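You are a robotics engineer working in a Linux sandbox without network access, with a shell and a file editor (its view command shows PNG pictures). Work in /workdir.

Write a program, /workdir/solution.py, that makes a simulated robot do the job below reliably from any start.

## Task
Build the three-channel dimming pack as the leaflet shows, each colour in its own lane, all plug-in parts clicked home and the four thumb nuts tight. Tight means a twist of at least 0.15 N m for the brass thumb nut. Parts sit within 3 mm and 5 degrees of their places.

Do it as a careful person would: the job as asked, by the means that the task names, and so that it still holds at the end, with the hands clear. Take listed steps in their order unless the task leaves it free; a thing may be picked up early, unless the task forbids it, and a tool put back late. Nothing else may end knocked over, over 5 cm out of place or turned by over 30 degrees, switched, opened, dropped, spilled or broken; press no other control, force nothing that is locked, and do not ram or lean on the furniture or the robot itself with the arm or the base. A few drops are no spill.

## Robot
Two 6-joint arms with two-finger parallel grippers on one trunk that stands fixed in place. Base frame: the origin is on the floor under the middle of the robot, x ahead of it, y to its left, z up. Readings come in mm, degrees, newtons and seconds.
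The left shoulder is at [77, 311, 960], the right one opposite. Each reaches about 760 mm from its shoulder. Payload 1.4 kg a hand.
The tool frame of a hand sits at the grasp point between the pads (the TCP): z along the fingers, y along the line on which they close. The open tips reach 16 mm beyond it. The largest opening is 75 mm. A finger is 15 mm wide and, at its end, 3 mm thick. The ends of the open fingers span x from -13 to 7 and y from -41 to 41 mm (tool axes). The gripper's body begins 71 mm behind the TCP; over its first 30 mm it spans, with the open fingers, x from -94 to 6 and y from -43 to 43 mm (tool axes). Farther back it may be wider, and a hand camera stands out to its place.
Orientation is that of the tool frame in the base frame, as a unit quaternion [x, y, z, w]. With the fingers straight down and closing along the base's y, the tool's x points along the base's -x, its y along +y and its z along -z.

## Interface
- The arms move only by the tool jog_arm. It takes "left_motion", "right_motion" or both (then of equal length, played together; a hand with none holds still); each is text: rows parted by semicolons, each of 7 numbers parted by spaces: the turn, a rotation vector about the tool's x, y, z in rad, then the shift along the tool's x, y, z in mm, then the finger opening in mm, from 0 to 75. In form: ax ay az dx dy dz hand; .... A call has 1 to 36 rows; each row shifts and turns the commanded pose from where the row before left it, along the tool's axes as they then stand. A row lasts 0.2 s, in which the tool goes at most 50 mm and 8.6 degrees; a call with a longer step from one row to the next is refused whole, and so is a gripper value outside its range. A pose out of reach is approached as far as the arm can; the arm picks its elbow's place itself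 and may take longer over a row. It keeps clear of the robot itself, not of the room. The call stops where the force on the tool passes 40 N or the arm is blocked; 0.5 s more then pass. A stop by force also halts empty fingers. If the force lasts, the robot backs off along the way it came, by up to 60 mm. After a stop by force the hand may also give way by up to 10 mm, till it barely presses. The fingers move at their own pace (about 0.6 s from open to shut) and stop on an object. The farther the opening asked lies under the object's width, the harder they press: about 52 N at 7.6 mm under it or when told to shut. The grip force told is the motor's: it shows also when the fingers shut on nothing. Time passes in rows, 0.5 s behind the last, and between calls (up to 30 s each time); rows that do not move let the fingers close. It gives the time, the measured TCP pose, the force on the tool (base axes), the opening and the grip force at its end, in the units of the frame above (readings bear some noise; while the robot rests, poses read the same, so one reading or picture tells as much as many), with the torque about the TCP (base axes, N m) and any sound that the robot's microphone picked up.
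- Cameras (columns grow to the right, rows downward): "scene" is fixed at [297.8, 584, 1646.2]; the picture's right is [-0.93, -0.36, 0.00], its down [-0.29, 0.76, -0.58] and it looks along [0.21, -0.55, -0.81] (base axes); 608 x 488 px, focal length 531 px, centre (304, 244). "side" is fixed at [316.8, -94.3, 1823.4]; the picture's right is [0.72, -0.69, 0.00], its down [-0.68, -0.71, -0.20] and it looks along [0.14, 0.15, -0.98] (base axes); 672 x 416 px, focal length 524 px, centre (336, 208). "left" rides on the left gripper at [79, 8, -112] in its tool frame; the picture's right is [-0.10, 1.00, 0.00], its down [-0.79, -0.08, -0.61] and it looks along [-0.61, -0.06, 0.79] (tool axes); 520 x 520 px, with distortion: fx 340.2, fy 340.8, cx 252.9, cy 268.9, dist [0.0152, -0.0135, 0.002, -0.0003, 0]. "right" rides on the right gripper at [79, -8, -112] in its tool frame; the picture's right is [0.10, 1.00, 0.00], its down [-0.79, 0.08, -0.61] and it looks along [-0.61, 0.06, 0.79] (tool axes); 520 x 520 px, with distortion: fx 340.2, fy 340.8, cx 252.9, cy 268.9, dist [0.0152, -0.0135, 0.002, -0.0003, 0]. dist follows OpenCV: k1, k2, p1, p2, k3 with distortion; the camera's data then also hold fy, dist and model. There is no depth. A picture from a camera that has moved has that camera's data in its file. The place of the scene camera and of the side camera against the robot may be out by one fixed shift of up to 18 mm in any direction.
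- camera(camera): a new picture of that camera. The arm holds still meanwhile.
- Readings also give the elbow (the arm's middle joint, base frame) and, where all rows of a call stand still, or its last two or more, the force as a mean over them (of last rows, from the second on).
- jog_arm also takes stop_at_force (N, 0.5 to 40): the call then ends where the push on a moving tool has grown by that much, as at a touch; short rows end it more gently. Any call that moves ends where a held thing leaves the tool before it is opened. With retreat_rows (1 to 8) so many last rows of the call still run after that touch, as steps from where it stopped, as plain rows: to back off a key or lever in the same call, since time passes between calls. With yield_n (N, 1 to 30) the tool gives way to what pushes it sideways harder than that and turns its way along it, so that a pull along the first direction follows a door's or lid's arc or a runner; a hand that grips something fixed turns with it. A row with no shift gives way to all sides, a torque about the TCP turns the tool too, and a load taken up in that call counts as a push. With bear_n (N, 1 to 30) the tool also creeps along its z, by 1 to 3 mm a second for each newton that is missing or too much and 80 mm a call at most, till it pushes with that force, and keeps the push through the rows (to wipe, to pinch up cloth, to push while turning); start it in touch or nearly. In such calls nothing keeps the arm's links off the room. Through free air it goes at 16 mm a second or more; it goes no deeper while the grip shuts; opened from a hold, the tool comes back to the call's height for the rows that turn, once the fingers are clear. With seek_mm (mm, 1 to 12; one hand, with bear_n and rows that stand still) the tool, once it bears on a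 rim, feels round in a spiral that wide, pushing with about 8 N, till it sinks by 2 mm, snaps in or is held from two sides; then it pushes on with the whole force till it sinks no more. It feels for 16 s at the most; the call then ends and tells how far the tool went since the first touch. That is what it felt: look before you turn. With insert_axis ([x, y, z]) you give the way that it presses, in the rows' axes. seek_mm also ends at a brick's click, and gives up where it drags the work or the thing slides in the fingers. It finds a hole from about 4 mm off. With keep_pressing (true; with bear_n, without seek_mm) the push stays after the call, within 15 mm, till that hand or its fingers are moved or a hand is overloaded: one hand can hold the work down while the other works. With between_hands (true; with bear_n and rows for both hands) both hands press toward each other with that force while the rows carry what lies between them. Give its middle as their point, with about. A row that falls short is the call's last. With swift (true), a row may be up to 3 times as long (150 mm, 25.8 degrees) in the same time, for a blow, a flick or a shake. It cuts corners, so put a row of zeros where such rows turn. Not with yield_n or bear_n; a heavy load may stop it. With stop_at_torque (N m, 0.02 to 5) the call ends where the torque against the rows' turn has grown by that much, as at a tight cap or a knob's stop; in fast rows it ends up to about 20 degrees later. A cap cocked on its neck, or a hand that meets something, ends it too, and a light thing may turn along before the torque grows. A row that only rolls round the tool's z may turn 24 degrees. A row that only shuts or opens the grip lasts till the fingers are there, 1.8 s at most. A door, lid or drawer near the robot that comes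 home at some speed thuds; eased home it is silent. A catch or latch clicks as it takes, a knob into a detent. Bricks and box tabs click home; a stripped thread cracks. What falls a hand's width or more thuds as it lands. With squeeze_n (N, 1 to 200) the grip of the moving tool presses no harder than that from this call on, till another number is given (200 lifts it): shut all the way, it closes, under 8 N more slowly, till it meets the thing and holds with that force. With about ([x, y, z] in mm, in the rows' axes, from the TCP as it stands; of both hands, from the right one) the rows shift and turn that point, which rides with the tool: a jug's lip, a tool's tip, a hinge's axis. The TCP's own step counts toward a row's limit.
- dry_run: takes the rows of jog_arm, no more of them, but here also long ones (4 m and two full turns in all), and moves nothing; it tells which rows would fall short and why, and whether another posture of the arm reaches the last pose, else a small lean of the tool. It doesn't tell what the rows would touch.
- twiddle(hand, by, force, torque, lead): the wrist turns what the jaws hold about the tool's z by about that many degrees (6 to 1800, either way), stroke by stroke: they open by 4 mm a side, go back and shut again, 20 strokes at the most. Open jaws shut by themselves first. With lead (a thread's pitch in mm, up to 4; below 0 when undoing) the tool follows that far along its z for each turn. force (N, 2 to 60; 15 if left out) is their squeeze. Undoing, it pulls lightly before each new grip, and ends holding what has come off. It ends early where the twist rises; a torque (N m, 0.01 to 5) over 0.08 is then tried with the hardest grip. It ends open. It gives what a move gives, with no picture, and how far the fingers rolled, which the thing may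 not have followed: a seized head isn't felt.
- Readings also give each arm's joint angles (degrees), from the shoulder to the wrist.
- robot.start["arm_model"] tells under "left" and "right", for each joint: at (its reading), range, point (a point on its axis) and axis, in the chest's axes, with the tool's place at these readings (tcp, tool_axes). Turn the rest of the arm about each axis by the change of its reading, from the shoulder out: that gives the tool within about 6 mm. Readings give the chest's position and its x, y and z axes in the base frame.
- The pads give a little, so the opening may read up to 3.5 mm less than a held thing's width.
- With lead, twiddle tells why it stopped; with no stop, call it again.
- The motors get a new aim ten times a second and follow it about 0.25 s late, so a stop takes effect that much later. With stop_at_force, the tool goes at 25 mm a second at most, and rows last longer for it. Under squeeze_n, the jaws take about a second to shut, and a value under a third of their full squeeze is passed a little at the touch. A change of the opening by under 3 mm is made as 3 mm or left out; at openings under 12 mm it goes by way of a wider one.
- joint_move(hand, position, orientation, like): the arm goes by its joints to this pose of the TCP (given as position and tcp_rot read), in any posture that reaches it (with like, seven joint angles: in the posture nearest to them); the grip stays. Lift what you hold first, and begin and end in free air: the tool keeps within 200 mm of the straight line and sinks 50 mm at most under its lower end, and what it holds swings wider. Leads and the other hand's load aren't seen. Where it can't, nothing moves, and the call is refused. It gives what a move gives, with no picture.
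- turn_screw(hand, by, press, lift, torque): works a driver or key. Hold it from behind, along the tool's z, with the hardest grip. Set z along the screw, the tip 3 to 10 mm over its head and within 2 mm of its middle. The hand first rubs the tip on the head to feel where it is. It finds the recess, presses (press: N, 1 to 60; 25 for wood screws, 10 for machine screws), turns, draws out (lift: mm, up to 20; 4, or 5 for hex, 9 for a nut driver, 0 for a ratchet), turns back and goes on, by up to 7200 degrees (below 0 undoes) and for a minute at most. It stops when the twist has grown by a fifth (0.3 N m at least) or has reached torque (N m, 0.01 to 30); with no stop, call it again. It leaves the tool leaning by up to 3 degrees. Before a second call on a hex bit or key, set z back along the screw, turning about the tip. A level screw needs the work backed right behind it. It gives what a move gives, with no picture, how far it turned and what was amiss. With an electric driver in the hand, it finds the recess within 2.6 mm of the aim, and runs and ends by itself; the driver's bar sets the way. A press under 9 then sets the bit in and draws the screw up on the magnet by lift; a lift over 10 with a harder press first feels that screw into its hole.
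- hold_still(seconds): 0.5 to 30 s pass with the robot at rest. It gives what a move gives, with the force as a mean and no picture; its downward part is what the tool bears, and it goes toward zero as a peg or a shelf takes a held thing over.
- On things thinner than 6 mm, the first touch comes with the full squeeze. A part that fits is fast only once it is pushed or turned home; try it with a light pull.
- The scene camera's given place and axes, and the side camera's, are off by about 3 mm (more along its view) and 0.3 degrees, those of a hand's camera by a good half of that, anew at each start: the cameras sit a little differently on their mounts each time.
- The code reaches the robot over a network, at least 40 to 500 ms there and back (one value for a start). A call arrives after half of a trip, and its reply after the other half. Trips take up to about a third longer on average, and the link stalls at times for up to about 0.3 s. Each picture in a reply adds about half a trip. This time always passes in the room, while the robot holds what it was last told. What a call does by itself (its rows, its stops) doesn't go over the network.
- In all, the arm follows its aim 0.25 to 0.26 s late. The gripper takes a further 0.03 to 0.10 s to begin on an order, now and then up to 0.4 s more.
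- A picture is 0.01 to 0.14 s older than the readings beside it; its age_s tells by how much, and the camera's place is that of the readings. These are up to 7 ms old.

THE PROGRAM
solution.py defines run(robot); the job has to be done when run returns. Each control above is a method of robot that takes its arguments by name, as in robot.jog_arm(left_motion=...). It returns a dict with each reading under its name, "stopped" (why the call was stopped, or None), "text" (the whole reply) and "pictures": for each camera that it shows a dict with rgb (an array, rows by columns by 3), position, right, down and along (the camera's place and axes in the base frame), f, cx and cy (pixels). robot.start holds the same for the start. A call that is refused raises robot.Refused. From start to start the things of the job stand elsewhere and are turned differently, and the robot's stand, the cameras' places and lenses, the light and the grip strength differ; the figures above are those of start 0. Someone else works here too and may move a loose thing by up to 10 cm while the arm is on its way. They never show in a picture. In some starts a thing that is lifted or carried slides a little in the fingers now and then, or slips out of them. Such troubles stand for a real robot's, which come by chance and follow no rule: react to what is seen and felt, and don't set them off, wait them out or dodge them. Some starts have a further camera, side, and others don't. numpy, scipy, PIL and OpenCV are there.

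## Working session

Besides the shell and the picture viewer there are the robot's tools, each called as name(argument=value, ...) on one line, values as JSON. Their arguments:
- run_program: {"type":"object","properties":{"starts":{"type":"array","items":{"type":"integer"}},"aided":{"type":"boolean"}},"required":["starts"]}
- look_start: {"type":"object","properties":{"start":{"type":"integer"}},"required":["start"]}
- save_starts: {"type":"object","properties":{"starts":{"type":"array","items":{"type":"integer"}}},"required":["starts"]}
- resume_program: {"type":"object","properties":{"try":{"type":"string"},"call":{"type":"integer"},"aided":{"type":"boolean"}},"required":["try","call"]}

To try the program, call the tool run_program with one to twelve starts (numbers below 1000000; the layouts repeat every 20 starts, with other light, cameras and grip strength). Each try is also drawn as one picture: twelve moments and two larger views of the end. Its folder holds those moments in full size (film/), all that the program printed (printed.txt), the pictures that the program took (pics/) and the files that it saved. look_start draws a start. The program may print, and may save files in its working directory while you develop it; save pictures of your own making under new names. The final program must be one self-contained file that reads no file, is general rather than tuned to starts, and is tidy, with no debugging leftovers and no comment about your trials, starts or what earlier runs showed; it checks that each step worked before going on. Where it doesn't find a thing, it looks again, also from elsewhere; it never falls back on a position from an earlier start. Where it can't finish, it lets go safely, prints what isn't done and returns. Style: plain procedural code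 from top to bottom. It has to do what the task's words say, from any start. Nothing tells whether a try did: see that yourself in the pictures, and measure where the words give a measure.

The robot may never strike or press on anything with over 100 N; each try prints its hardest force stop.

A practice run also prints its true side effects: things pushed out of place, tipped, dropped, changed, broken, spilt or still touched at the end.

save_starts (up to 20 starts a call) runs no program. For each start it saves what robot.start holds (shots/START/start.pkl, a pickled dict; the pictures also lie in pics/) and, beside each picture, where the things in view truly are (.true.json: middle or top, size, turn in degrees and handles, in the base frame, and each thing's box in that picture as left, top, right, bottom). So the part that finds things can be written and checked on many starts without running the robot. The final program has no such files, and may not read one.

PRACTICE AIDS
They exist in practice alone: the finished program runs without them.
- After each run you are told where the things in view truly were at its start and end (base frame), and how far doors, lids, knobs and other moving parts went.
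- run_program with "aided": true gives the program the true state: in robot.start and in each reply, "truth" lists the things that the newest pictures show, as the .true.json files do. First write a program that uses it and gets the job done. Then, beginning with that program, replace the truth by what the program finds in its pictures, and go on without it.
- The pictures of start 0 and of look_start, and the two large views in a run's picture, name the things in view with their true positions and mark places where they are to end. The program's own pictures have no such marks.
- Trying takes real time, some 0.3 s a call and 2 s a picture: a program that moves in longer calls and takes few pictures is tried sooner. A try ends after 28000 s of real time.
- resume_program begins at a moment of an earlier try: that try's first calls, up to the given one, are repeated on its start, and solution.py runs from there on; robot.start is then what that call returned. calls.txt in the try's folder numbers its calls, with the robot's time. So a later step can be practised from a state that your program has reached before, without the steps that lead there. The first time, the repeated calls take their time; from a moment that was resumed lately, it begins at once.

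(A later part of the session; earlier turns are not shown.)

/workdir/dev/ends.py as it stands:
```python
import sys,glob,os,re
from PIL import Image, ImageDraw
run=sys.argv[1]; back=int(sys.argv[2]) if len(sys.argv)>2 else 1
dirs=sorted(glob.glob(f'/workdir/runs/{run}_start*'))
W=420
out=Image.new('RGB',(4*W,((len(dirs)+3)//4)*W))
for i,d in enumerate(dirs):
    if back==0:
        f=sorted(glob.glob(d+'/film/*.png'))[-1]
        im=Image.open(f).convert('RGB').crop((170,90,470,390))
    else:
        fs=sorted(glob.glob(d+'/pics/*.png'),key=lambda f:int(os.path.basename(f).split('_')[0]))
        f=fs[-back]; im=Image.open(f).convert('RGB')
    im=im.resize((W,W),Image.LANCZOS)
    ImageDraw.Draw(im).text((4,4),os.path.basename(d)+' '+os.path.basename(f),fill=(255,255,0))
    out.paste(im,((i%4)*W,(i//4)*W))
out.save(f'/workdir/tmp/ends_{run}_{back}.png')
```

```bash
cd /workdir; grep -v '#D' src/86_nuts.py; grep -v '#D' src/80_plug.py
```

```text
# ---------------------------------------------------------------------------------------------------- the thumb nuts

THREAD, FREE_TURNS, MOST_TURNS, PINCH_OVER_NUT, NUT_OPENING = 6.1, 5.8, 13., 3., 36.
YAW_STEP, STROKE_STEPS, SHORT_STEPS = 5 * DEG, 30, 12
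RUNNING, TIGHT = .14, .35


def turned_round(pose, point, angles):
    """The pose, turned about the vertical through a point."""
    return frame(point, about(2, angles)) @ frame(-point) @ pose


def longest_stroke(hand, pose, point):
    """Tool poses through the best clockwise stroke that the arm can make by turning a pose round a point."""
    poses = turned_round(pose, point, -np.arange(72 + STROKE_STEPS) * YAW_STEP)
    able = np.minimum(joint_slack(hand, poses), joint_slack(hand, raised(poses, APPROACH))) > 4
    crooks = np.minimum(arm_joints(hand, poses)[:, 2], 0)
    runs = [(j - i + 4 * crooks[i:j].min(), i, j)
            for i in range(72) for j in range(i + 7, i + STROKE_STEPS + 2) if able[i:j].all()]
    _, first, last = max(runs, default=(0, 0, 0))
    return poses[first:last]


def nut_stroke(hand, point):
    """The stroke round a nut on its stud. Far from the shoulder a leaning tool gets farther round."""
    grasps = frame(point + PINCH_OVER_NUT * UP, tool_turn(0., np.array([0, 7, 14, 21]) * DEG)) @ frame(-PINCH)
    return max((longest_stroke(hand, grasp, point) for grasp in grasps), key=len)


def sweep(hand, poses, gap, load=0., **options):
    """Sets the fingers, then takes the tool briskly through poses, bearing down by a load."""
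    joints = readings_for(hand, poses)
    drag = FRICTION * np.clip(np.gradient(joints, axis=0) / (.1 * DEG), -1, 1)
    aims = joints + state[hand]['droop'] + drag + deflection(hand, -load * UP, poses[0, :3, 3])
    rows = np.vstack([state[hand]['aim'], paced(hand, np.vstack([state[hand]['aim'], aims]), 1.7)])
    return play(hand, rows, [gap] * len(rows), swift=True, **options)


def holds(hand):
    """Pulls lightly at what the fingers grip, and tells from the rise and the resistance whether it stays down."""
    start = tool_pose(hand)
    aim = readings_for(hand, raised(start, 11.)) + state[hand]['droop']
    play(hand, [*paced(hand, [state[hand]['aim'], aim], .3), aim])
    give = (tool_pose(hand) - start)[2, 3] + reading(hand, 'wrist_force')[2] / 4
    relax(hand)
    return give < 2


def start_nut(plan):
    """Sets the held nut on its stud and gives it its first turn."""
    hand = plan['hand']
    nut = state[hand]['held']
    stroke = longest_stroke(hand, plan['seat'] @ inverse(nut['grip']), plan['seat'][:3, 3])
    if not len(stroke):
        raise Trouble('the nut cannot be turned with this grip')
    seat, angles = inverse(state['case']) @ stroke[0] @ nut['grip'], -np.arange(len(stroke)) * YAW_STEP
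    seen, bias = line_up(hand, seat, THREAD + 4.5)
    for aim in [np.zeros(3)] * 4 + [*circle(1.3, 0, count=7)[[0, 3, 6, 2, 5, 1, 4]]]:
        goal = frame(aim) @ raised(seen, THREAD + 4.5) @ inverse(nut['grip'])
        if not state[hand]['anchored']:
            travel(hand, raised(goal, RUN_UP))
        come_down(hand, goal, bias, 10.)
        rock(hand, seen[:3, 3], 3.)
        seen, off = sight_seat(hand, seat)
        off[:3] += gauge_grip(hand, off[2] - THREAD - .3)
        bias[:2] -= .6 * np.clip(off[:2] - aim[:2], -3, 3)
        if np.linalg.norm(off[:2]) > 2 + np.linalg.norm(aim):
            continue
        poses = turned_round(tool_pose(hand), (tool_pose(hand) @ nut['grip'])[:3, 3], angles)
        sweep(hand, poses, 0., 3.)
        if holds(hand):
            del state[hand]['held'], nut['grip']
            nut.update(pose=state['case'] @ seat, fitted=True, hand=hand, turns=-angles[-1] / (2 * math.pi))
            state['parts'].append(nut)
            return set_gap(hand, NUT_OPENING)
        sweep(hand, raised(poses[::-1], 12.), 0.)
    raise Trouble('the nut could not be set on its stud')


def tighten(hand, point):
    """Twists a nut with the full grip, little by little. Tells whether it has become tight.

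    The torque read includes about 0.1 N m of the wrist's own friction, and is noisy.
    """
    arm, torques = state[hand], [0., 0.]
    set_gap(hand, 0., squeeze_n=FULL_GRIP)
    while len(torques) < 20 and np.mean(torques[-3:]) < TIGHT:
        ahead = readings_for(hand, turned_round(tool_pose(hand), point, -1.5 * DEG))
        drag = FRICTION * np.sign(ahead - read_joints(hand))
        aim = ahead + arm['droop'] + drag + deflection(hand, -3 * UP, point, -1400 * TIGHT * UP)
        play(hand, [(arm['aim'] + aim) / 2, aim, aim])
        torques.append(reading(hand, 'torque')[2])
        if torques[-1] < RUNNING:
            return False
    relax(hand)
    return np.mean(torques[-3:]) >= TIGHT


def run_down(nut, seat):
    """Turns a started nut down stroke by stroke, and then tight.

    Long strokes with a light grip do the free turns. Near the seat each stroke is short and follows a try to tighten.
    """
    hand, seen, bias = nut['hand'], state['case'] @ seat, np.zeros(3)
    stroke = frame(-seen[:3, 3]) @ nut_stroke(hand, seen[:3, 3])
    steps = len(stroke) - 1
    if steps < 1:
        raise Trouble('the nut is out of reach')
    for count in itertools.takewhile(lambda _: nut['turns'] < MOST_TURNS, itertools.count()):
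        poses = frame(seen[:3, 3] + max(THREAD - 3 - nut['turns'], 0) * UP) @ stroke
        away = step_between(tool_pose(hand), poses[steps])
        if not state[hand]['anchored'] or np.linalg.norm(away[:3]) > 15 or np.linalg.norm(away[3:]) > 15 * DEG:
            take_turn(hand)
            travel(hand, poses[steps], NUT_OPENING)
        if not sweep(hand, frame(bias) @ poses[steps::-1], NUT_OPENING):
            raise Trouble('the hand could not turn round the nut')
        bias = np.clip(bias + .5 * step_between(tool_pose(hand), poses[0])[:3], -5, 5)
        if count % 3 == 0:
            seen = see_case(look(hand)) @ seat
        left = round((FREE_TURNS - nut['turns']) * 2 * math.pi / YAW_STEP)
        if left < 6 and tighten(hand, seen[:3, 3]):
            nut['tight'] = True
            set_gap(hand, NUT_OPENING)
            return rise(hand)
        steps = min(max(left, SHORT_STEPS), len(stroke) - 1)
        if not sweep(hand, poses[:steps + 1], 0., 2., squeeze_n=LIGHT_GRIP):
            set_gap(hand, NUT_OPENING)
            nut['turns'] = max(nut['turns'], FREE_TURNS)
        elif reading(hand, 'finger_gap') < KINDS['nut']['size'][0] / 2:
            break
        nut['turns'] += steps * YAW_STEP / (2 * math.pi)
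    forget(nut)
    raise Trouble('the nut did not get tight')


# ---------------------------------------------------------------------------------------------------- plugging in

MOUTHS = dict(outlet=6.8, fuse=6.8, dimmer=6.8, lens=POST, knob=15.)
ASIDE, FINGERTIP, SHAFT_OPENING = 4.2, np.array([4.5, 0., 14.5]), 14.


def snapped():
    return 'snap' in state['sounds'] or 'click' in state['sounds']


def rock(hand, point, force):
    """Bears down lightly and twists to and fro, so that a part finds its way past the chamfers."""
    joints, start = read_joints(hand), state[hand]['aim']
    push = deflection(hand, -UP, point)
    twist = np.linalg.solve(arm_jacobian(hand, joints, point), np.r_[0, 0, 0, 0, 0, DEG])
    loads = [(.3, 0), (.6, 0), (1, 1.5), (1, 3), (1, 0), (1, -3), (1, -1.5), (1, 2), (1, -1), (1, 0), (.5, 0)]
    play(hand, [start + share * force * push + angle * twist for share, angle in loads])


def press(hand, point, force):
    """Pushes straight down at a point and eases off again. Tells whether something has snapped home."""
    arm, push = state[hand], deflection(hand, -UP, point)
    rest = read_joints(hand) + arm['droop']
    full = rest + force * push
    play(hand, np.vstack([paced(hand, [arm['aim'], full], .6), full, paced(hand, [full, rest + 2 * push], .8)]))
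    return snapped()


def press_home(hand, point, again):
    """Presses harder and harder, as far as the arm can keep it up; when it is done again, briefly beyond that."""
    most = min(38., 11.3 * DEG / abs(deflection(hand, -UP, point)[1]))
    return any(press(hand, point, share * most) for share in ((1, 1.2, 1.4) if again else (.6, .8, 1)))


def relax(hand):
    """Takes the load off the arm, so that it stays where it is when the fingers open."""
    play(hand, paced(hand, [state[hand]['aim'], read_joints(hand) + state[hand]['droop']], .4))


def gauge_grip(hand, excess):
    """Corrects the held part's depth in the picture, which one view hardly tells, when it seems too high by so much."""
    part, tool = state[hand]['held'], tool_pose(hand)
    shift = along_sight(tool @ camera_mount(hand), tool @ part['grip'], -np.clip(excess, -7, 7))
    part['grip'] = inverse(tool) @ frame(shift) @ tool @ part['grip']
    return shift


def touch_mouth(hand, seat, seen, bias):
    """Sets the held part on the mouth of its seat, a little aside, to feel how deep it lies in the grip."""
    part = state[hand]['held']
    mouth = MOUTHS[part['kind']]
    sides = raised(seen, mouth) @ inverse(part['grip']) @ frame([[0, -ASIDE, 0], [0, ASIDE, 0]])
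    side = sides[clearance(height_map(obstacles(), 4), sides, hand_points(part['gap'])).argmax()]
    come_down(hand, raised(side, 3.5), bias, 11.)
    off = sight_seat(hand, seat)[1]
    if abs(off[:3] @ side[:3, 1]) > 2.3:
        gauge_grip(hand, off[2] - mouth)


def plug_in(plan):
    """Lowers the held part into its seat, feeling round for it if need be, and presses it until it snaps home."""
    hand, seat = plan['hand'], inverse(state['case']) @ plan['seat']
    part = state[hand]['held']
    mouth, presses, entered = MOUTHS[part['kind']], 0, False
    seen, bias = line_up(hand, seat, mouth + 3.5)
    touch_mouth(hand, seat, seen, bias)
    for attempt, aim in enumerate([np.zeros(3)] * 3 + [*circle(1.2, 0, count=7)[[0, 3, 6, 2, 5, 1, 4]]]):
        if snapped() or presses == 2:
            break
        goal = frame(aim) @ raised(seen, mouth + 3.5) @ inverse(part['grip'])
        if not state[hand]['anchored']:
            travel(hand, raised(goal, RUN_UP))
        come_down(hand, goal, bias, 9.)
        rock(hand, seen[:3, 3], 5.)
        if not snapped():
            seen, off = sight_seat(hand, seat)
            if off[2] > mouth + .7:
                off[:3] += gauge_grip(hand, off[2] - mouth)
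            entered = off[2] < mouth - 1.2
            if entered or part['kind'] in SOCKETS and attempt % 4 == 3:
                press_home(hand, seen[:3, 3], presses > 0)
                presses += 1
            bias[:2] -= .6 * np.clip(off[:2] - aim[:2], -3, 3)
    if snapped() or entered:
        relax(hand)
        part['fitted'] = snapped()
        let_go(hand, state['case'] @ seat, 7)
    if not part.get('fitted'):
        forget(part)
        raise Trouble(f'the {part["kind"]} did not go home')


def standing_in(name, colour, seat):
    """The part that most of some close views show standing in a seat, home or not; None if they don't."""
    point, shape, proud = (state['case'] @ seat)[:3, 3], KINDS[name]['shape'], MOUTHS[name] / 3
    views, heights = close_views(nearer_hand(point), point, ((-45, 25), (0, 10), (45, 25)), 230), []
    for view in views:
        seen = see_case(view) @ seat
        fit = fit_edges([view], shape, raised(seen, proud), spread((.6, .6, proud), 1.5), blockers_of(), (8, 3), 24)
        labels = labels_at(view, colour_labels(view), carry(fit['pose'], .6 * KINDS[name]['body']))
        if fit['match'] > .55 and np.mean(labels == 1 + COLOURS.index(colour)) > .45:
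            heights.append((fit['pose'] - seen)[2, 3])
    if len(heights) > len(views) / 2:
        pose = raised(state['case'] @ seat, np.median(heights))
        return dict(kind=name, colour=colour, shape=shape, pose=pose, resting=False, examined=True, score=1.)


def push_home(part, seat):
    """Presses with the fingertips on the top of a part that stands in its seat, until it snaps home."""
    gap, top = SHAFT_OPENING * (part['kind'] == 'dimmer'), KINDS[part['kind']]['body'][:, 2].max()
    yaws, tilts = (grid.ravel() * DEG for grid in np.meshgrid(np.arange(-180, 180, 15), np.arange(4, 25, 4)))
    touches, tops = seat @ frame(top * UP, tool_turn(yaws, tilts)) @ frame(-FINGERTIP), height_map(obstacles([part]))
    scores = {hand: ease_at_seat(hand, state['case'] @ touches, gap, tops, True) for hand in HANDS}
    hand = max(HANDS, key=lambda hand: scores[hand].max())
    if scores[hand].max() < NO / 2:
        raise Trouble(f'the {part["kind"]} cannot be pushed home')
    touch = touches[scores[hand].argmax()]
    take_turn(hand)
    travel(hand, raised(state['case'] @ touch, APPROACH), gap)
    touch = see_case(look(hand)) @ touch
    creep(hand, raised(touch, APPROACH), 1.5)
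    creep(hand, raised(touch, max((part['pose'] - state['case'] @ seat)[2, 3], 2.) + 1), .8)
    home = any(press_home(hand, carry(touch, [FINGERTIP])[0], again) for again in (False, True))
    relax(hand)
    rise(hand)
    if not home:
        raise Trouble(f'the {part["kind"]} did not go home')
    part.update(fitted=True, pose=state['case'] @ seat)
```

run_program(starts=[280,263,245,246,251,252,253,254,255,257,258,301])

```text
start 280: the program ran to its end; ended at 2753 s after 1657 calls; force stops 0; side effects: none; picture: runs/053_start280/film.png
truly, at the start (base frame, mm): black face plate middle [626.0, -253.0, 778.0], turned -90.0 degrees; white outlet module middle [659.0, 323.0, 767.0], turned -90.0 degrees; white outlet module middle [659.0, 253.0, 767.0], turned -90.0 degrees; white outlet module middle [659.0, 183.0, 767.0], turned -90.0 degrees; yellow fuse middle [438.0, 337.0, 757.0], turned -103.0 degrees; yellow fuse middle [575.0, 227.0, 757.0], turned -4.0 degrees; yellow fuse middle [558.0, 192.0, 757.0], turned -33.0 degrees; red dimmer module middle [524.0, 253.0, 774.0], turned -90.0 degrees; green dimmer module middle [477.0, 67.0, 766.0], turned -111.0 degrees; blue dimmer module middle [577.0, 335.0, 766.0], turned 29.0 degrees; brass thumb nut middle [465.0, 394.0, 752.0], turned 0.0 degrees; brass thumb nut middle [396.0, 158.0, 757.0], turned 123.0 degrees; brass thumb nut middle [484.0, 193.0, 757.0], turned -63.0 degrees; brass thumb nut middle [382.0, 202.0, 746.0], turned -27.0 degrees; red lamp lens middle [494.0, -311.0, 758.0], turned 68.0 degrees; green lamp lens middle [426.0, -346.0, 758.0], turned -166.0 degrees
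truly, at the end (base frame, mm): black face plate middle [598.0, 7.0, 802.0], turned -90.0 degrees; white outlet module middle [635.0, -54.0, 777.0], turned 90.0 degrees; white outlet module middle [635.0, 8.0, 777.0], turned -89.0 degrees; white outlet module middle [634.0, 70.0, 777.0], turned -90.0 degrees; yellow fuse middle [599.0, -54.0, 771.0], turned 90.0 degrees; yellow fuse middle [599.0, 8.0, 771.0], turned 91.0 degrees; yellow fuse middle [598.0, 70.0, 771.0], turned -90.0 degrees; red dimmer module middle [562.0, 69.0, 783.0], turned -89.0 degrees; green dimmer module middle [563.0, 7.0, 783.0], turned -90.0 degrees; blue dimmer module middle [563.0, -55.0, 783.0], turned 90.0 degrees; brass thumb nut middle [546.0, -96.0, 796.0], turned 100.0 degrees; brass thumb nut middle [652.0, -95.0, 796.0], turned -142.0 degrees; brass thumb nut middle [650.0, 111.0, 796.0], turned -125.0 degrees; brass thumb nut middle [544.0, 110.0, 796.0], turned -23.0 degrees; red lamp lens middle [599.0, 69.0, 797.0], turned 169.0 degrees; green lamp lens middle [599.0, 7.0, 797.0], turned 128.0 degrees
Setback: the outlet is no longer there
Setback: the case did not follow
Setback: the case did not follow
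The pack is built.

start 263: the program ran to its end; ended at 2412 s after 1557 calls; force stops 0; side effects: none; picture: runs/053_start263/film.png
truly, at the start (base frame, mm): black face plate middle [576.0, -353.0, 778.0], turned -90.0 degrees; white outlet module middle [569.0, 231.0, 767.0], turned -160.0 degrees; white outlet module middle [480.0, 186.0, 767.0], turned -167.0 degrees; white outlet module middle [593.0, 74.0, 767.0], turned -170.0 degrees; yellow fuse middle [397.0, 223.0, 757.0], turned 36.0 degrees; yellow fuse middle [560.0, 127.0, 757.0], turned -76.0 degrees; yellow fuse middle [562.0, 185.0, 757.0], turned -108.0 degrees; red dimmer module middle [495.0, 103.0, 766.0], turned -60.0 degrees; green dimmer module middle [424.0, -48.0, 766.0], turned -40.0 degrees; blue dimmer module middle [307.0, 286.0, 763.0], turned 56.0 degrees; brass thumb nut middle [457.0, 245.0, 757.0], turned 176.0 degrees; brass thumb nut middle [347.0, 86.0, 757.0], turned 119.0 degrees; brass thumb nut middle [451.0, 11.0, 757.0], turned 40.0 degrees; brass thumb nut middle [330.0, 3.0, 746.0], turned -178.0 degrees; red lamp lens middle [375.0, -379.0, 758.0], turned -163.0 degrees; green lamp lens middle [420.0, -444.0, 758.0], turned 52.0 degrees
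truly, at the end (base frame, mm): black face plate middle [547.0, -92.0, 802.0], turned -90.0 degrees; white outlet module middle [585.0, -154.0, 777.0], turned 90.0 degrees; white outlet module middle [585.0, -93.0, 777.0], turned -90.0 degrees; white outlet module middle [585.0, -30.0, 777.0], turned -90.0 degrees; yellow fuse middle [549.0, -92.0, 771.0], turned 90.0 degrees; yellow fuse middle [549.0, -30.0, 771.0], turned -90.0 degrees; yellow fuse middle [549.0, -154.0, 771.0], turned 90.0 degrees; red dimmer module middle [513.0, -30.0, 783.0], turned -90.0 degrees; green dimmer module middle [513.0, -92.0, 783.0], turned 90.0 degrees; blue dimmer module middle [513.0, -154.0, 783.0], turned 90.0 degrees; brass thumb nut middle [495.0, -195.0, 796.0], turned 126.0 degrees; brass thumb nut middle [495.0, 11.0, 796.0], turned -112.0 degrees; brass thumb nut middle [601.0, 11.0, 796.0], turned 81.0 degrees; brass thumb nut middle [601.0, -195.0, 796.0], turned 64.0 degrees; red lamp lens middle [549.0, -30.0, 797.0], turned -45.0 degrees; green lamp lens middle [548.0, -92.0, 797.0], turned 31.0 degrees
The pack is built.

start 245: the program ran to its end; ended at 2538 s after 1410 calls; force stops 0; side effects: none; picture: runs/053_start245/film.png
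truly, at the start (base frame, mm): black face plate middle [476.0, -353.0, 778.0], turned -90.0 degrees; white outlet module middle [509.0, 223.0, 767.0], turned -90.0 degrees; white outlet module middle [509.0, 153.0, 767.0], turned -90.0 degrees; white outlet module middle [477.0, 90.0, 767.0], turned -157.0 degrees; yellow fuse middle [249.0, 223.0, 757.0], turned -3.0 degrees; yellow fuse middle [467.0, 190.0, 757.0], turned 100.0 degrees; yellow fuse middle [413.0, 103.0, 757.0], turned -127.0 degrees; red dimmer module middle [310.0, -101.0, 766.0], turned 158.0 degrees; green dimmer module middle [374.0, 83.0, 774.0], turned -90.0 degrees; blue dimmer module middle [418.0, 308.0, 754.0], turned -158.0 degrees; brass thumb nut middle [400.0, 208.0, 757.0], turned 28.0 degrees; brass thumb nut middle [250.0, 120.0, 757.0], turned 148.0 degrees; brass thumb nut middle [260.0, 36.0, 757.0], turned 72.0 degrees; brass thumb nut middle [307.0, 95.0, 757.0], turned -111.0 degrees; red lamp lens middle [299.0, -349.0, 758.0], turned -90.0 degrees; green lamp lens middle [291.0, -395.0, 758.0], turned -136.0 degrees
truly, at the end (base frame, mm): black face plate middle [446.0, -90.0, 802.0], turned -88.0 degrees; white outlet module middle [485.0, -152.0, 777.0], turned -88.0 degrees; white outlet module middle [483.0, -90.0, 777.0], turned -88.0 degrees; white outlet module middle [481.0, -28.0, 777.0], turned -88.0 degrees; yellow fuse middle [449.0, -153.0, 771.0], turned -88.0 degrees; yellow fuse middle [447.0, -91.0, 771.0], turned 92.0 degrees; yellow fuse middle [445.0, -29.0, 771.0], turned 92.0 degrees; green dimmer module middle [411.0, -92.0, 783.0], turned -89.0 degrees; brass thumb nut middle [396.0, -196.0, 796.0], turned 166.0 degrees; brass thumb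 nut middle [390.0, 10.0, 796.0], turned -148.0 degrees; brass thumb nut middle [502.0, -192.0, 796.0], turned 68.0 degrees; brass thumb nut middle [496.0, 14.0, 796.0], turned -111.0 degrees; red lamp lens middle [445.0, -28.0, 797.0], turned -15.0 degrees; green lamp lens middle [447.0, -90.0, 797.0], turned -32.0 degrees; blue lamp lens middle [449.0, -152.0, 797.0], turned -34.0 degrees; red knob middle [409.0, -30.0, 802.0], turned 112.0 degrees
The pack is built.

start 246: the program ran to its end; ended at 2402 s after 1497 calls; force stops 0; side effects: none; picture: runs/053_start246/film.png
truly, at the start (base frame, mm): black face plate middle [526.0, -303.0, 778.0], turned -90.0 degrees; white outlet module middle [559.0, 273.0, 767.0], turned -90.0 degrees; white outlet module middle [559.0, 203.0, 767.0], turned -90.0 degrees; white outlet module middle [559.0, 133.0, 767.0], turned -90.0 degrees; yellow fuse middle [597.0, 352.0, 751.0], turned 165.0 degrees; yellow fuse middle [506.0, 240.0, 757.0], turned 13.0 degrees; yellow fuse middle [494.0, 133.0, 762.0], turned -90.0 degrees; red dimmer module middle [443.0, 114.0, 766.0], turned 42.0 degrees; green dimmer module middle [372.0, 15.0, 766.0], turned 135.0 degrees; blue dimmer module middle [284.0, 331.0, 755.0], turned 70.0 degrees; brass thumb nut middle [380.0, 259.0, 757.0], turned 141.0 degrees; brass thumb nut middle [309.0, 134.0, 757.0], turned 72.0 degrees; brass thumb nut middle [363.0, 103.0, 757.0], turned -40.0 degrees; brass thumb nut middle [281.0, 211.0, 746.0], turned -178.0 degrees; red lamp lens middle [324.0, -409.0, 758.0], turned -103.0 degrees; green lamp lens middle [432.0, -351.0, 758.0], turned -157.0 degrees
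truly, at the end (base frame, mm): black face plate middle [501.0, -42.0, 802.0], turned -90.0 degrees; white outlet module middle [539.0, -104.0, 777.0], turned -90.0 degrees; white outlet module middle [538.0, -42.0, 777.0], turned -89.0 degrees; white outlet module middle [537.0, 20.0, 777.0], turned -89.0 degrees; yellow fuse middle [503.0, -105.0, 771.0], turned -90.0 degrees; yellow fuse middle [502.0, -43.0, 771.0], turned 91.0 degrees; yellow fuse middle [501.0, 19.0, 771.0], turned -90.0 degrees; red dimmer module middle [465.0, 19.0, 783.0], turned -89.0 degrees; green dimmer module middle [466.0, -43.0, 783.0], turned -90.0 degrees; blue dimmer module middle [467.0, -105.0, 783.0], turned 91.0 degrees; brass thumb nut middle [449.0, -146.0, 796.0], turned -81.0 degrees; brass thumb nut middle [555.0, -145.0, 796.0], turned 131.0 degrees; brass thumb nut middle [553.0, 61.0, 796.0], turned -64.0 degrees; brass thumb nut middle [447.0, 60.0, 796.0], turned 169.0 degrees; red lamp lens middle [501.0, 20.0, 797.0], turned -63.0 degrees; green lamp lens middle [502.0, -42.0, 797.0], turned 133.0 degrees
The pack is built.

start 251: the program ran to its end; ended at 2174 s after 1419 calls; force stops 0; side effects: none; picture: runs/053_start251/film.png
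truly, at the start (base frame, mm): black face plate middle [576.0, -253.0, 778.0], turned -90.0 degrees; white outlet module middle [609.0, 323.0, 767.0], turned -90.0 degrees; white outlet module middle [609.0, 253.0, 767.0], turned -90.0 degrees; white outlet module middle [609.0, 183.0, 767.0], turned -90.0 degrees; yellow fuse middle [498.0, 380.0, 757.0], turned -74.0 degrees; yellow fuse middle [563.0, 241.0, 757.0], turned 39.0 degrees; yellow fuse middle [492.0, 205.0, 757.0], turned -169.0 degrees; red dimmer module middle [502.0, 274.0, 766.0], turned 164.0 degrees; green dimmer module middle [388.0, 55.0, 766.0], turned 18.0 degrees; blue dimmer module middle [385.0, 416.0, 763.0], turned -3.0 degrees; brass thumb nut middle [429.0, 368.0, 757.0], turned -42.0 degrees; brass thumb nut middle [348.0, 247.0, 757.0], turned 146.0 degrees; brass thumb nut middle [443.0, 216.0, 757.0], turned -159.0 degrees; brass thumb nut middle [388.0, 141.0, 757.0], turned -180.0 degrees; red lamp lens middle [476.0, -212.0, 758.0], turned 11.0 degrees; green lamp lens middle [373.0, -271.0, 758.0], turned 28.0 degrees
truly, at the end (base frame, mm): black face plate middle [544.0, 17.0, 802.0], turned -90.0 degrees; white outlet module middle [581.0, -45.0, 777.0], turned -89.0 degrees; white outlet module middle [581.0, 17.0, 777.0], turned -89.0 degrees; white outlet module middle [580.0, 79.0, 777.0], turned -89.0 degrees; yellow fuse middle [545.0, -45.0, 771.0], turned 91.0 degrees; yellow fuse middle [545.0, 17.0, 771.0], turned -90.0 degrees; yellow fuse middle [544.0, 79.0, 771.0], turned 90.0 degrees; green dimmer module middle [509.0, 17.0, 783.0], turned 91.0 degrees; brass thumb nut middle [492.0, -86.0, 796.0], turned 70.0 degrees; brass thumb nut middle [490.0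, 120.0, 796.0], turned -126.0 degrees; brass thumb nut middle [598.0, -85.0, 796.0], turned -151.0 degrees; brass thumb nut middle [596.0, 121.0, 796.0], turned -91.0 degrees; red lamp lens middle [545.0, 79.0, 797.0], turned -164.0 degrees; green lamp lens middle [545.0, 17.0, 797.0], turned 20.0 degrees; blue lamp lens middle [545.0, -45.0, 797.0], turned 81.0 degrees; red knob middle [508.0, 79.0, 802.0], turned -41.0 degrees
The pack is built.

start 252: the program ran to its end; ended at 2287 s after 1491 calls; force stops 0; side effects: none; picture: runs/053_start252/film.png
truly, at the start (base frame, mm): black face plate middle [476.0, -353.0, 778.0], turned -90.0 degrees; white outlet module middle [457.0, 275.0, 767.0], turned 46.0 degrees; white outlet module middle [325.0, -7.0, 767.0], turned -98.0 degrees; white outlet module middle [509.0, 83.0, 767.0], turned -90.0 degrees; yellow fuse middle [348.0, 257.0, 757.0], turned 81.0 degrees; yellow fuse middle [444.0, 153.0, 762.0], turned -90.0 degrees; yellow fuse middle [444.0, 69.0, 757.0], turned -22.0 degrees; red dimmer module middle [364.0, 65.0, 766.0], turned -32.0 degrees; green dimmer module middle [306.0, -233.0, 766.0], turned -72.0 degrees; blue dimmer module middle [305.0, 268.0, 766.0], turned 90.0 degrees; brass thumb nut middle [279.0, -37.0, 757.0], turned -163.0 degrees; brass thumb nut middle [317.0, 57.0, 757.0], turned -48.0 degrees; brass thumb nut middle [255.0, 193.0, 757.0], turned 4.0 degrees; brass thumb nut middle [235.0, 87.0, 751.0], turned -104.0 degrees; red lamp lens middle [326.0, -361.0, 758.0], turned -110.0 degrees; green lamp lens middle [312.0, -310.0, 758.0], turned 61.0 degrees
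truly, at the end (base frame, mm): black face plate middle [454.0, -90.0, 802.0], turned -91.0 degrees; white outlet module middle [489.0, -153.0, 777.0], turned 89.0 degrees; white outlet module middle [491.0, -29.0, 777.0], turned -91.0 degrees; white outlet module middle [490.0, -91.0, 777.0], turned 90.0 degrees; yellow fuse middle [453.0, -153.0, 771.0], turned 89.0 degrees; yellow fuse middle [455.0, -29.0, 771.0], turned -91.0 degrees; red dimmer module middle [419.0, -28.0, 783.0], turned -91.0 degrees; blue dimmer module middle [417.0, -152.0, 783.0], turned 89.0 degrees; brass thumb nut middle [504.0, -195.0, 796.0], turned -147.0 degrees; brass thumb nut middle [508.0, 11.0, 796.0], turned -92.0 degrees; brass thumb nut middle [398.0, -193.0, 796.0], turned 96.0 degrees; brass thumb nut middle [402.0, 13.0, 796.0], turned -39.0 degrees; red lamp lens middle [455.0, -28.0, 797.0], turned -25.0 degrees; green lamp lens middle [455.0, -90.0, 797.0], turned 114.0 degrees; blue lamp lens middle [454.0, -152.0, 797.0], turned 30.0 degrees; red knob middle [419.0, -28.0, 802.0], turned 64.0 degrees
The pack is built.

start 253: the program ran to its end; ended at 2429 s after 1320 calls; force stops 0; side effects: none; picture: runs/053_start253/film.png
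truly, at the start (base frame, mm): black face plate middle [426.0, -403.0, 778.0], turned -90.0 degrees; white outlet module middle [459.0, 173.0, 767.0], turned -90.0 degrees; white outlet module middle [459.0, 103.0, 767.0], turned -90.0 degrees; white outlet module middle [459.0, 33.0, 767.0], turned -90.0 degrees; yellow fuse middle [355.0, 227.0, 757.0], turned 40.0 degrees; yellow fuse middle [383.0, 140.0, 757.0], turned -10.0 degrees; yellow fuse middle [411.0, 55.0, 757.0], turned 158.0 degrees; red dimmer module middle [317.0, 127.0, 766.0], turned -148.0 degrees; green dimmer module middle [245.0, -95.0, 766.0], turned 173.0 degrees; blue dimmer module middle [235.0, 223.0, 766.0], turned 164.0 degrees; brass thumb nut middle [225.0, -147.0, 757.0], turned 123.0 degrees; brass thumb nut middle [277.0, -15.0, 757.0], turned -13.0 degrees; brass thumb nut middle [216.0, 63.0, 757.0], turned 56.0 degrees; brass thumb nut middle [199.0, 114.0, 757.0], turned 140.0 degrees; red lamp lens middle [277.0, -414.0, 758.0], turned 116.0 degrees; green lamp lens middle [315.0, -377.0, 758.0], turned 141.0 degrees
truly, at the end (base frame, mm): black face plate middle [399.0, -141.0, 802.0], turned -90.0 degrees; white outlet module middle [436.0, -202.0, 777.0], turned 90.0 degrees; white outlet module middle [435.0, -140.0, 777.0], turned -90.0 degrees; white outlet module middle [435.0, -79.0, 777.0], turned -90.0 degrees; yellow fuse middle [399.0, -202.0, 771.0], turned 90.0 degrees; yellow fuse middle [399.0, -140.0, 771.0], turned 90.0 degrees; yellow fuse middle [399.0, -78.0, 771.0], turned -90.0 degrees; red dimmer module middle [363.0, -78.0, 783.0], turned 90.0 degrees; green dimmer module middle [363.0, -141.0, 783.0], turned -90.0 degrees; blue dimmer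 module middle [363.0, -203.0, 783.0], turned 90.0 degrees; brass thumb nut middle [451.0, -243.0, 796.0], turned -131.0 degrees; brass thumb nut middle [451.0, -37.0, 796.0], turned 39.0 degrees; brass thumb nut middle [345.0, -37.0, 796.0], turned 126.0 degrees; brass thumb nut middle [345.0, -243.0, 796.0], turned 176.0 degrees; red lamp lens middle [400.0, -79.0, 797.0], turned -175.0 degrees; green lamp lens middle [400.0, -141.0, 797.0], turned -164.0 degrees
Setback: the right arm was stopped: stopped in row 4 (right hand): the held thing left the tool; the commanded pose is now the measured one
The pack is built.

start 254: the program ran to its end; ended at 2281 s after 1446 calls; force stops 1, the hardest at 40 N; side effects: none; picture: runs/053_start254/film.png
truly, at the start (base frame, mm): black face plate middle [476.0, -353.0, 778.0], turned -90.0 degrees; white outlet module middle [470.0, 262.0, 767.0], turned 73.0 degrees; white outlet module middle [509.0, 153.0, 767.0], turned -90.0 degrees; white outlet module middle [512.0, 73.0, 767.0], turned 108.0 degrees; yellow fuse middle [314.0, 237.0, 757.0], turned -96.0 degrees; yellow fuse middle [328.0, -24.0, 757.0], turned 175.0 degrees; yellow fuse middle [355.0, -227.0, 757.0], turned -75.0 degrees; red dimmer module middle [395.0, 107.0, 766.0], turned -80.0 degrees; green dimmer module middle [296.0, -81.0, 766.0], turned 125.0 degrees; blue dimmer module middle [408.0, 232.0, 766.0], turned 109.0 degrees; brass thumb nut middle [284.0, 296.0, 752.0], turned 179.0 degrees; brass thumb nut middle [304.0, 25.0, 757.0], turned 113.0 degrees; brass thumb nut middle [253.0, 35.0, 757.0], turned -54.0 degrees; brass thumb nut middle [317.0, 80.0, 757.0], turned -113.0 degrees; red lamp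 lens middle [365.0, -463.0, 758.0], turned 121.0 degrees; green lamp lens middle [296.0, -443.0, 758.0], turned -4.0 degrees
truly, at the end (base frame, mm): black face plate middle [450.0, -91.0, 802.0], turned -90.0 degrees; white outlet module middle [486.0, -153.0, 777.0], turned 90.0 degrees; white outlet module middle [486.0, -91.0, 777.0], turned 90.0 degrees; white outlet module middle [486.0, -29.0, 777.0], turned 90.0 degrees; yellow fuse middle [450.0, -153.0, 771.0], turned -90.0 degrees; yellow fuse middle [450.0, -29.0, 771.0], turned -90.0 degrees; yellow fuse middle [450.0, -91.0, 771.0], turned 90.0 degrees; red dimmer module middle [414.0, -29.0, 783.0], turned 90.0 degrees; green dimmer module middle [414.0, -91.0, 783.0], turned -89.0 degrees; blue dimmer module middle [415.0, -153.0, 783.0], turned -90.0 degrees; brass thumb nut middle [397.0, -194.0, 796.0], turned 46.0 degrees; brass thumb nut middle [502.0, 12.0, 796.0], turned 139.0 degrees; brass thumb nut middle [396.0, 12.0, 796.0], turned -30.0 degrees; brass thumb nut middle [503.0, -194.0, 796.0], turned -78.0 degrees; red lamp lens middle [451.0, -29.0, 797.0], turned -80.0 degrees; green lamp lens middle [451.0, -91.0, 797.0], turned 35.0 degrees
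The pack is built.

start 255: the program ran to its end; ended at 2295 s after 1343 calls; force stops 1, the hardest at 43 N; side effects: none; picture: runs/053_start255/film.png
truly, at the start (base frame, mm): black face plate middle [526.0, -253.0, 778.0], turned -90.0 degrees; white outlet module middle [559.0, 323.0, 767.0], turned -90.0 degrees; white outlet module middle [559.0, 253.0, 767.0], turned -90.0 degrees; white outlet module middle [372.0, 6.0, 767.0], turned 1.0 degrees; yellow fuse middle [463.0, 372.0, 757.0], turned 43.0 degrees; yellow fuse middle [494.0, 253.0, 762.0], turned -90.0 degrees; yellow fuse middle [478.0, 169.0, 757.0], turned 5.0 degrees; red dimmer module middle [346.0, 83.0, 766.0], turned 176.0 degrees; green dimmer module middle [380.0, -144.0, 766.0], turned 79.0 degrees; blue dimmer module middle [335.0, 378.0, 766.0], turned 126.0 degrees; brass thumb nut middle [414.0, 335.0, 757.0], turned -58.0 degrees; brass thumb nut middle [307.0, 171.0, 757.0], turned 115.0 degrees; brass thumb nut middle [375.0, 223.0, 757.0], turned -33.0 degrees; brass thumb nut middle [388.0, 147.0, 757.0], turned 64.0 degrees; red lamp lens middle [352.0, -278.0, 758.0], turned 134.0 degrees; green lamp lens middle [371.0, -323.0, 758.0], turned -70.0 degrees
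truly, at the end (base frame, mm): black face plate middle [508.0, 12.0, 802.0], turned -90.0 degrees; white outlet module middle [545.0, -49.0, 777.0], turned -89.0 degrees; white outlet module middle [544.0, 13.0, 777.0], turned -90.0 degrees; white outlet module middle [544.0, 75.0, 777.0], turned 90.0 degrees; yellow fuse middle [509.0, -49.0, 771.0], turned 90.0 degrees; yellow fuse middle [508.0, 13.0, 771.0], turned -90.0 degrees; yellow fuse middle [508.0, 75.0, 771.0], turned 90.0 degrees; red dimmer module middle [472.0, 74.0, 783.0], turned -90.0 degrees; blue dimmer module middle [473.0, -50.0, 783.0], turned 90.0 degrees; brass thumb nut middle [455.0, -91.0, 796.0], turned -34.0 degrees; brass thumb nut middle [561.0, -90.0, 796.0], turned 174.0 degrees; brass thumb nut middle [454.0, 115.0, 796.0], turned -36.0 degrees; brass thumb nut middle [560.0, 116.0, 796.0], turned 121.0 degrees; red lamp lens middle [509.0, 74.0, 797.0], turned -97.0 degrees; green lamp lens middle [509.0, 12.0, 797.0], turned -79.0 degrees; blue lamp lens middle [509.0, -50.0, 797.0], turned 135.0 degrees
The pack is built.

start 257: the program ran to its end; ended at 2800 s after 1378 calls; force stops 0; side effects: none; picture: runs/053_start257/film.png
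truly, at the start (base frame, mm): black face plate middle [476.0, -203.0, 778.0], turned -90.0 degrees; white outlet module middle [509.0, 373.0, 767.0], turned -90.0 degrees; white outlet module middle [509.0, 303.0, 767.0], turned -90.0 degrees; white outlet module middle [509.0, 233.0, 767.0], turned -90.0 degrees; yellow fuse middle [347.0, 370.0, 757.0], turned 124.0 degrees; yellow fuse middle [474.0, 237.0, 757.0], turned 79.0 degrees; yellow fuse middle [423.0, 228.0, 757.0], turned 41.0 degrees; red dimmer module middle [394.0, 303.0, 766.0], turned 153.0 degrees; green dimmer module middle [374.0, 233.0, 774.0], turned -90.0 degrees; blue dimmer module middle [247.0, 148.0, 766.0], turned -111.0 degrees; brass thumb nut middle [454.0, 393.0, 757.0], turned -68.0 degrees; brass thumb nut middle [261.0, 308.0, 757.0], turned 163.0 degrees; brass thumb nut middle [331.0, 251.0, 757.0], turned 93.0 degrees; brass thumb nut middle [277.0, 228.0, 757.0], turned -64.0 degrees; red lamp lens middle [334.0, -187.0, 758.0], turned -90.0 degrees; green lamp lens middle [318.0, -320.0, 758.0], turned -144.0 degrees
truly, at the end (base frame, mm): black face plate middle [449.0, 59.0, 802.0], turned -90.0 degrees; white outlet module middle [485.0, -3.0, 777.0], turned -90.0 degrees; white outlet module middle [486.0, 59.0, 777.0], turned -90.0 degrees; white outlet module middle [486.0, 121.0, 776.0], turned 90.0 degrees; yellow fuse middle [449.0, -3.0, 771.0], turned -90.0 degrees; yellow fuse middle [450.0, 59.0, 771.0], turned 90.0 degrees; yellow fuse middle [450.0, 121.0, 771.0], turned 90.0 degrees; red dimmer module middle [414.0, 121.0, 783.0], turned 90.0 degrees; green dimmer module middle [414.0, 59.0, 783.0], turned -90.0 degrees; blue dimmer module middle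 [413.0, -3.0, 783.0], turned -90.0 degrees; brass thumb nut middle [395.0, -44.0, 796.0], turned -157.0 degrees; brass thumb nut middle [396.0, 162.0, 796.0], turned -134.0 degrees; brass thumb nut middle [502.0, 162.0, 796.0], turned 110.0 degrees; brass thumb nut middle [501.0, -44.0, 796.0], turned -41.0 degrees; red lamp lens middle [450.0, 121.0, 797.0], turned 129.0 degrees; green lamp lens middle [450.0, 59.0, 797.0], turned 96.0 degrees
The pack is built.

start 258: the program ran to its end; ended at 2562 s after 1518 calls; force stops 0; side effects: none; picture: runs/053_start258/film.png
truly, at the start (base frame, mm): black face plate middle [526.0, -303.0, 778.0], turned -90.0 degrees; white outlet module middle [582.0, 120.0, 767.0], turned -1.0 degrees; white outlet module middle [559.0, 203.0, 767.0], turned -90.0 degrees; white outlet module middle [521.0, 121.0, 767.0], turned -41.0 degrees; yellow fuse middle [465.0, 283.0, 757.0], turned 140.0 degrees; yellow fuse middle [476.0, 232.0, 757.0], turned -49.0 degrees; yellow fuse middle [329.0, 17.0, 757.0], turned 10.0 degrees; red dimmer module middle [376.0, -7.0, 766.0], turned 177.0 degrees; green dimmer module middle [441.0, 181.0, 766.0], turned -170.0 degrees; blue dimmer module middle [363.0, 327.0, 766.0], turned 164.0 degrees; brass thumb nut middle [423.0, 320.0, 757.0], turned 164.0 degrees; brass thumb nut middle [366.0, 192.0, 757.0], turned -1.0 degrees; brass thumb nut middle [356.0, 110.0, 757.0], turned -98.0 degrees; brass thumb nut middle [335.0, 61.0, 757.0], turned 97.0 degrees; red lamp lens middle [422.0, -321.0, 758.0], turned -104.0 degrees; green lamp lens middle [370.0, -408.0, 758.0], turned 157.0 degrees
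truly, at the end (base frame, mm): black face plate middle [499.0, -43.0, 802.0], turned -90.0 degrees; white outlet module middle [536.0, -43.0, 777.0], turned 90.0 degrees; white outlet module middle [536.0, -106.0, 777.0], turned 90.0 degrees; white outlet module middle [536.0, 18.0, 777.0], turned -90.0 degrees; yellow fuse middle [500.0, -106.0, 771.0], turned 90.0 degrees; yellow fuse middle [500.0, -44.0, 771.0], turned -90.0 degrees; yellow fuse middle [500.0, 18.0, 771.0], turned 90.0 degrees; red dimmer module middle [464.0, 18.0, 783.0], turned -90.0 degrees; green dimmer module middle [464.0, -44.0, 783.0], turned -90.0 degrees; blue dimmer module middle [464.0, -106.0, 783.0], turned 90.0 degrees; brass thumb nut middle [446.0, -147.0, 796.0], turned -96.0 degrees; brass thumb nut middle [446.0, 59.0, 796.0], turned -21.0 degrees; brass thumb nut middle [552.0, -147.0, 796.0], turned 68.0 degrees; brass thumb nut middle [552.0, 59.0, 796.0], turned -133.0 degrees; red lamp lens middle [499.0, 19.0, 797.0], turned 16.0 degrees; green lamp lens middle [500.0, -43.0, 797.0], turned -130.0 degrees
Setback: the fuse is no longer there
The pack is built.

start 301: the program ran to its end; ended at 2301 s after 1510 calls; force stops 0; side effects: none; picture: runs/053_start301/film.png
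truly, at the start (base frame, mm): black face plate middle [476.0, -253.0, 778.0], turned -90.0 degrees; white outlet module middle [509.0, 323.0, 767.0], turned -90.0 degrees; white outlet module middle [509.0, 253.0, 767.0], turned -90.0 degrees; white outlet module middle [330.0, 84.0, 767.0], turned 33.0 degrees; yellow fuse middle [317.0, 319.0, 757.0], turned 120.0 degrees; yellow fuse middle [328.0, 38.0, 757.0], turned 0.0 degrees; yellow fuse middle [443.0, 158.0, 757.0], turned -139.0 degrees; red dimmer module middle [510.0, 173.0, 766.0], turned 117.0 degrees; green dimmer module middle [401.0, 197.0, 766.0], turned 106.0 degrees; blue dimmer module middle [219.0, 326.0, 760.0], turned -162.0 degrees; brass thumb nut middle [436.0, 397.0, 752.0], turned -1.0 degrees; brass thumb nut middle [231.0, 173.0, 746.0], turned -158.0 degrees; brass thumb nut middle [214.0, 234.0, 746.0], turned -50.0 degrees; brass thumb nut middle [304.0, 187.0, 757.0], turned 67.0 degrees; red lamp lens middle [359.0, -228.0, 758.0], turned -153.0 degrees; green lamp lens middle [383.0, -364.0, 758.0], turned 31.0 degrees
truly, at the end (base frame, mm): black face plate middle [453.0, 10.0, 802.0], turned -89.0 degrees; white outlet module middle [490.0, -51.0, 777.0], turned -89.0 degrees; white outlet module middle [489.0, 11.0, 777.0], turned -88.0 degrees; white outlet module middle [488.0, 73.0, 777.0], turned -88.0 degrees; yellow fuse middle [454.0, -52.0, 771.0], turned 92.0 degrees; yellow fuse middle [453.0, 10.0, 771.0], turned -89.0 degrees; red dimmer module middle [416.0, 71.0, 783.0], turned -89.0 degrees; green dimmer module middle [417.0, 10.0, 783.0], turned 92.0 degrees; blue dimmer module middle [418.0, -52.0, 783.0], turned -89.0 degrees; brass thumb nut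 middle [401.0, -94.0, 796.0], turned -145.0 degrees; brass thumb nut middle [507.0, -92.0, 796.0], turned -73.0 degrees; brass thumb nut middle [397.0, 112.0, 796.0], turned -142.0 degrees; brass thumb nut middle [503.0, 114.0, 796.0], turned 124.0 degrees; red lamp lens middle [452.0, 72.0, 797.0], turned 0.0 degrees; green lamp lens middle [454.0, 10.0, 797.0], turned 130.0 degrees; blue lamp lens middle [455.0, -52.0, 797.0], turned -58.0 degrees
Setback: the outlet is no longer there
The pack is built.
```

```bash
cd /workdir; cmp solution.py tmp/solution_052.py && cmp solution.py runs/053_start301/solution.py && echo same; python3 dev/ends.py 053 0; python3 dev/ends.py 053 1; cat runs/05[23]_start*/printed.txt | cut -c1-90 | sort | uniq -c; for s in 252 301; do echo == $s; ls runs/053_start$s/film | tr '\n' ' '; echo; done
```

```text
same
      2 Setback: the case did not follow
      3 Setback: the fingers missed the dimmer
      3 Setback: the fuse is no longer there
      1 Setback: the knob is no longer there
      3 Setback: the left arm fell short of its goal
      1 Setback: the nut could not be set on its stud
      1 Setback: the nut is no longer there
      3 Setback: the outlet is no longer there
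      4 Setback: the right arm was stopped: stopped in row 4 (right hand): the held thing left the
     24 The pack is built.
== 252
00_0s.png 01_40s.png 02_118s.png 03_210s.png 04_331s.png 05_507s.png 06_773s.png 07_953s.png 08_1175s.png 09_1447s.png 10_1982s.png 11_2287s.png 
== 301
00_0s.png 01_40s.png 02_115s.png 03_203s.png 04_313s.png 05_601s.png 06_745s.png 07_1017s.png 08_1253s.png 09_1543s.png 10_2111s.png 11_2301s.png 
```

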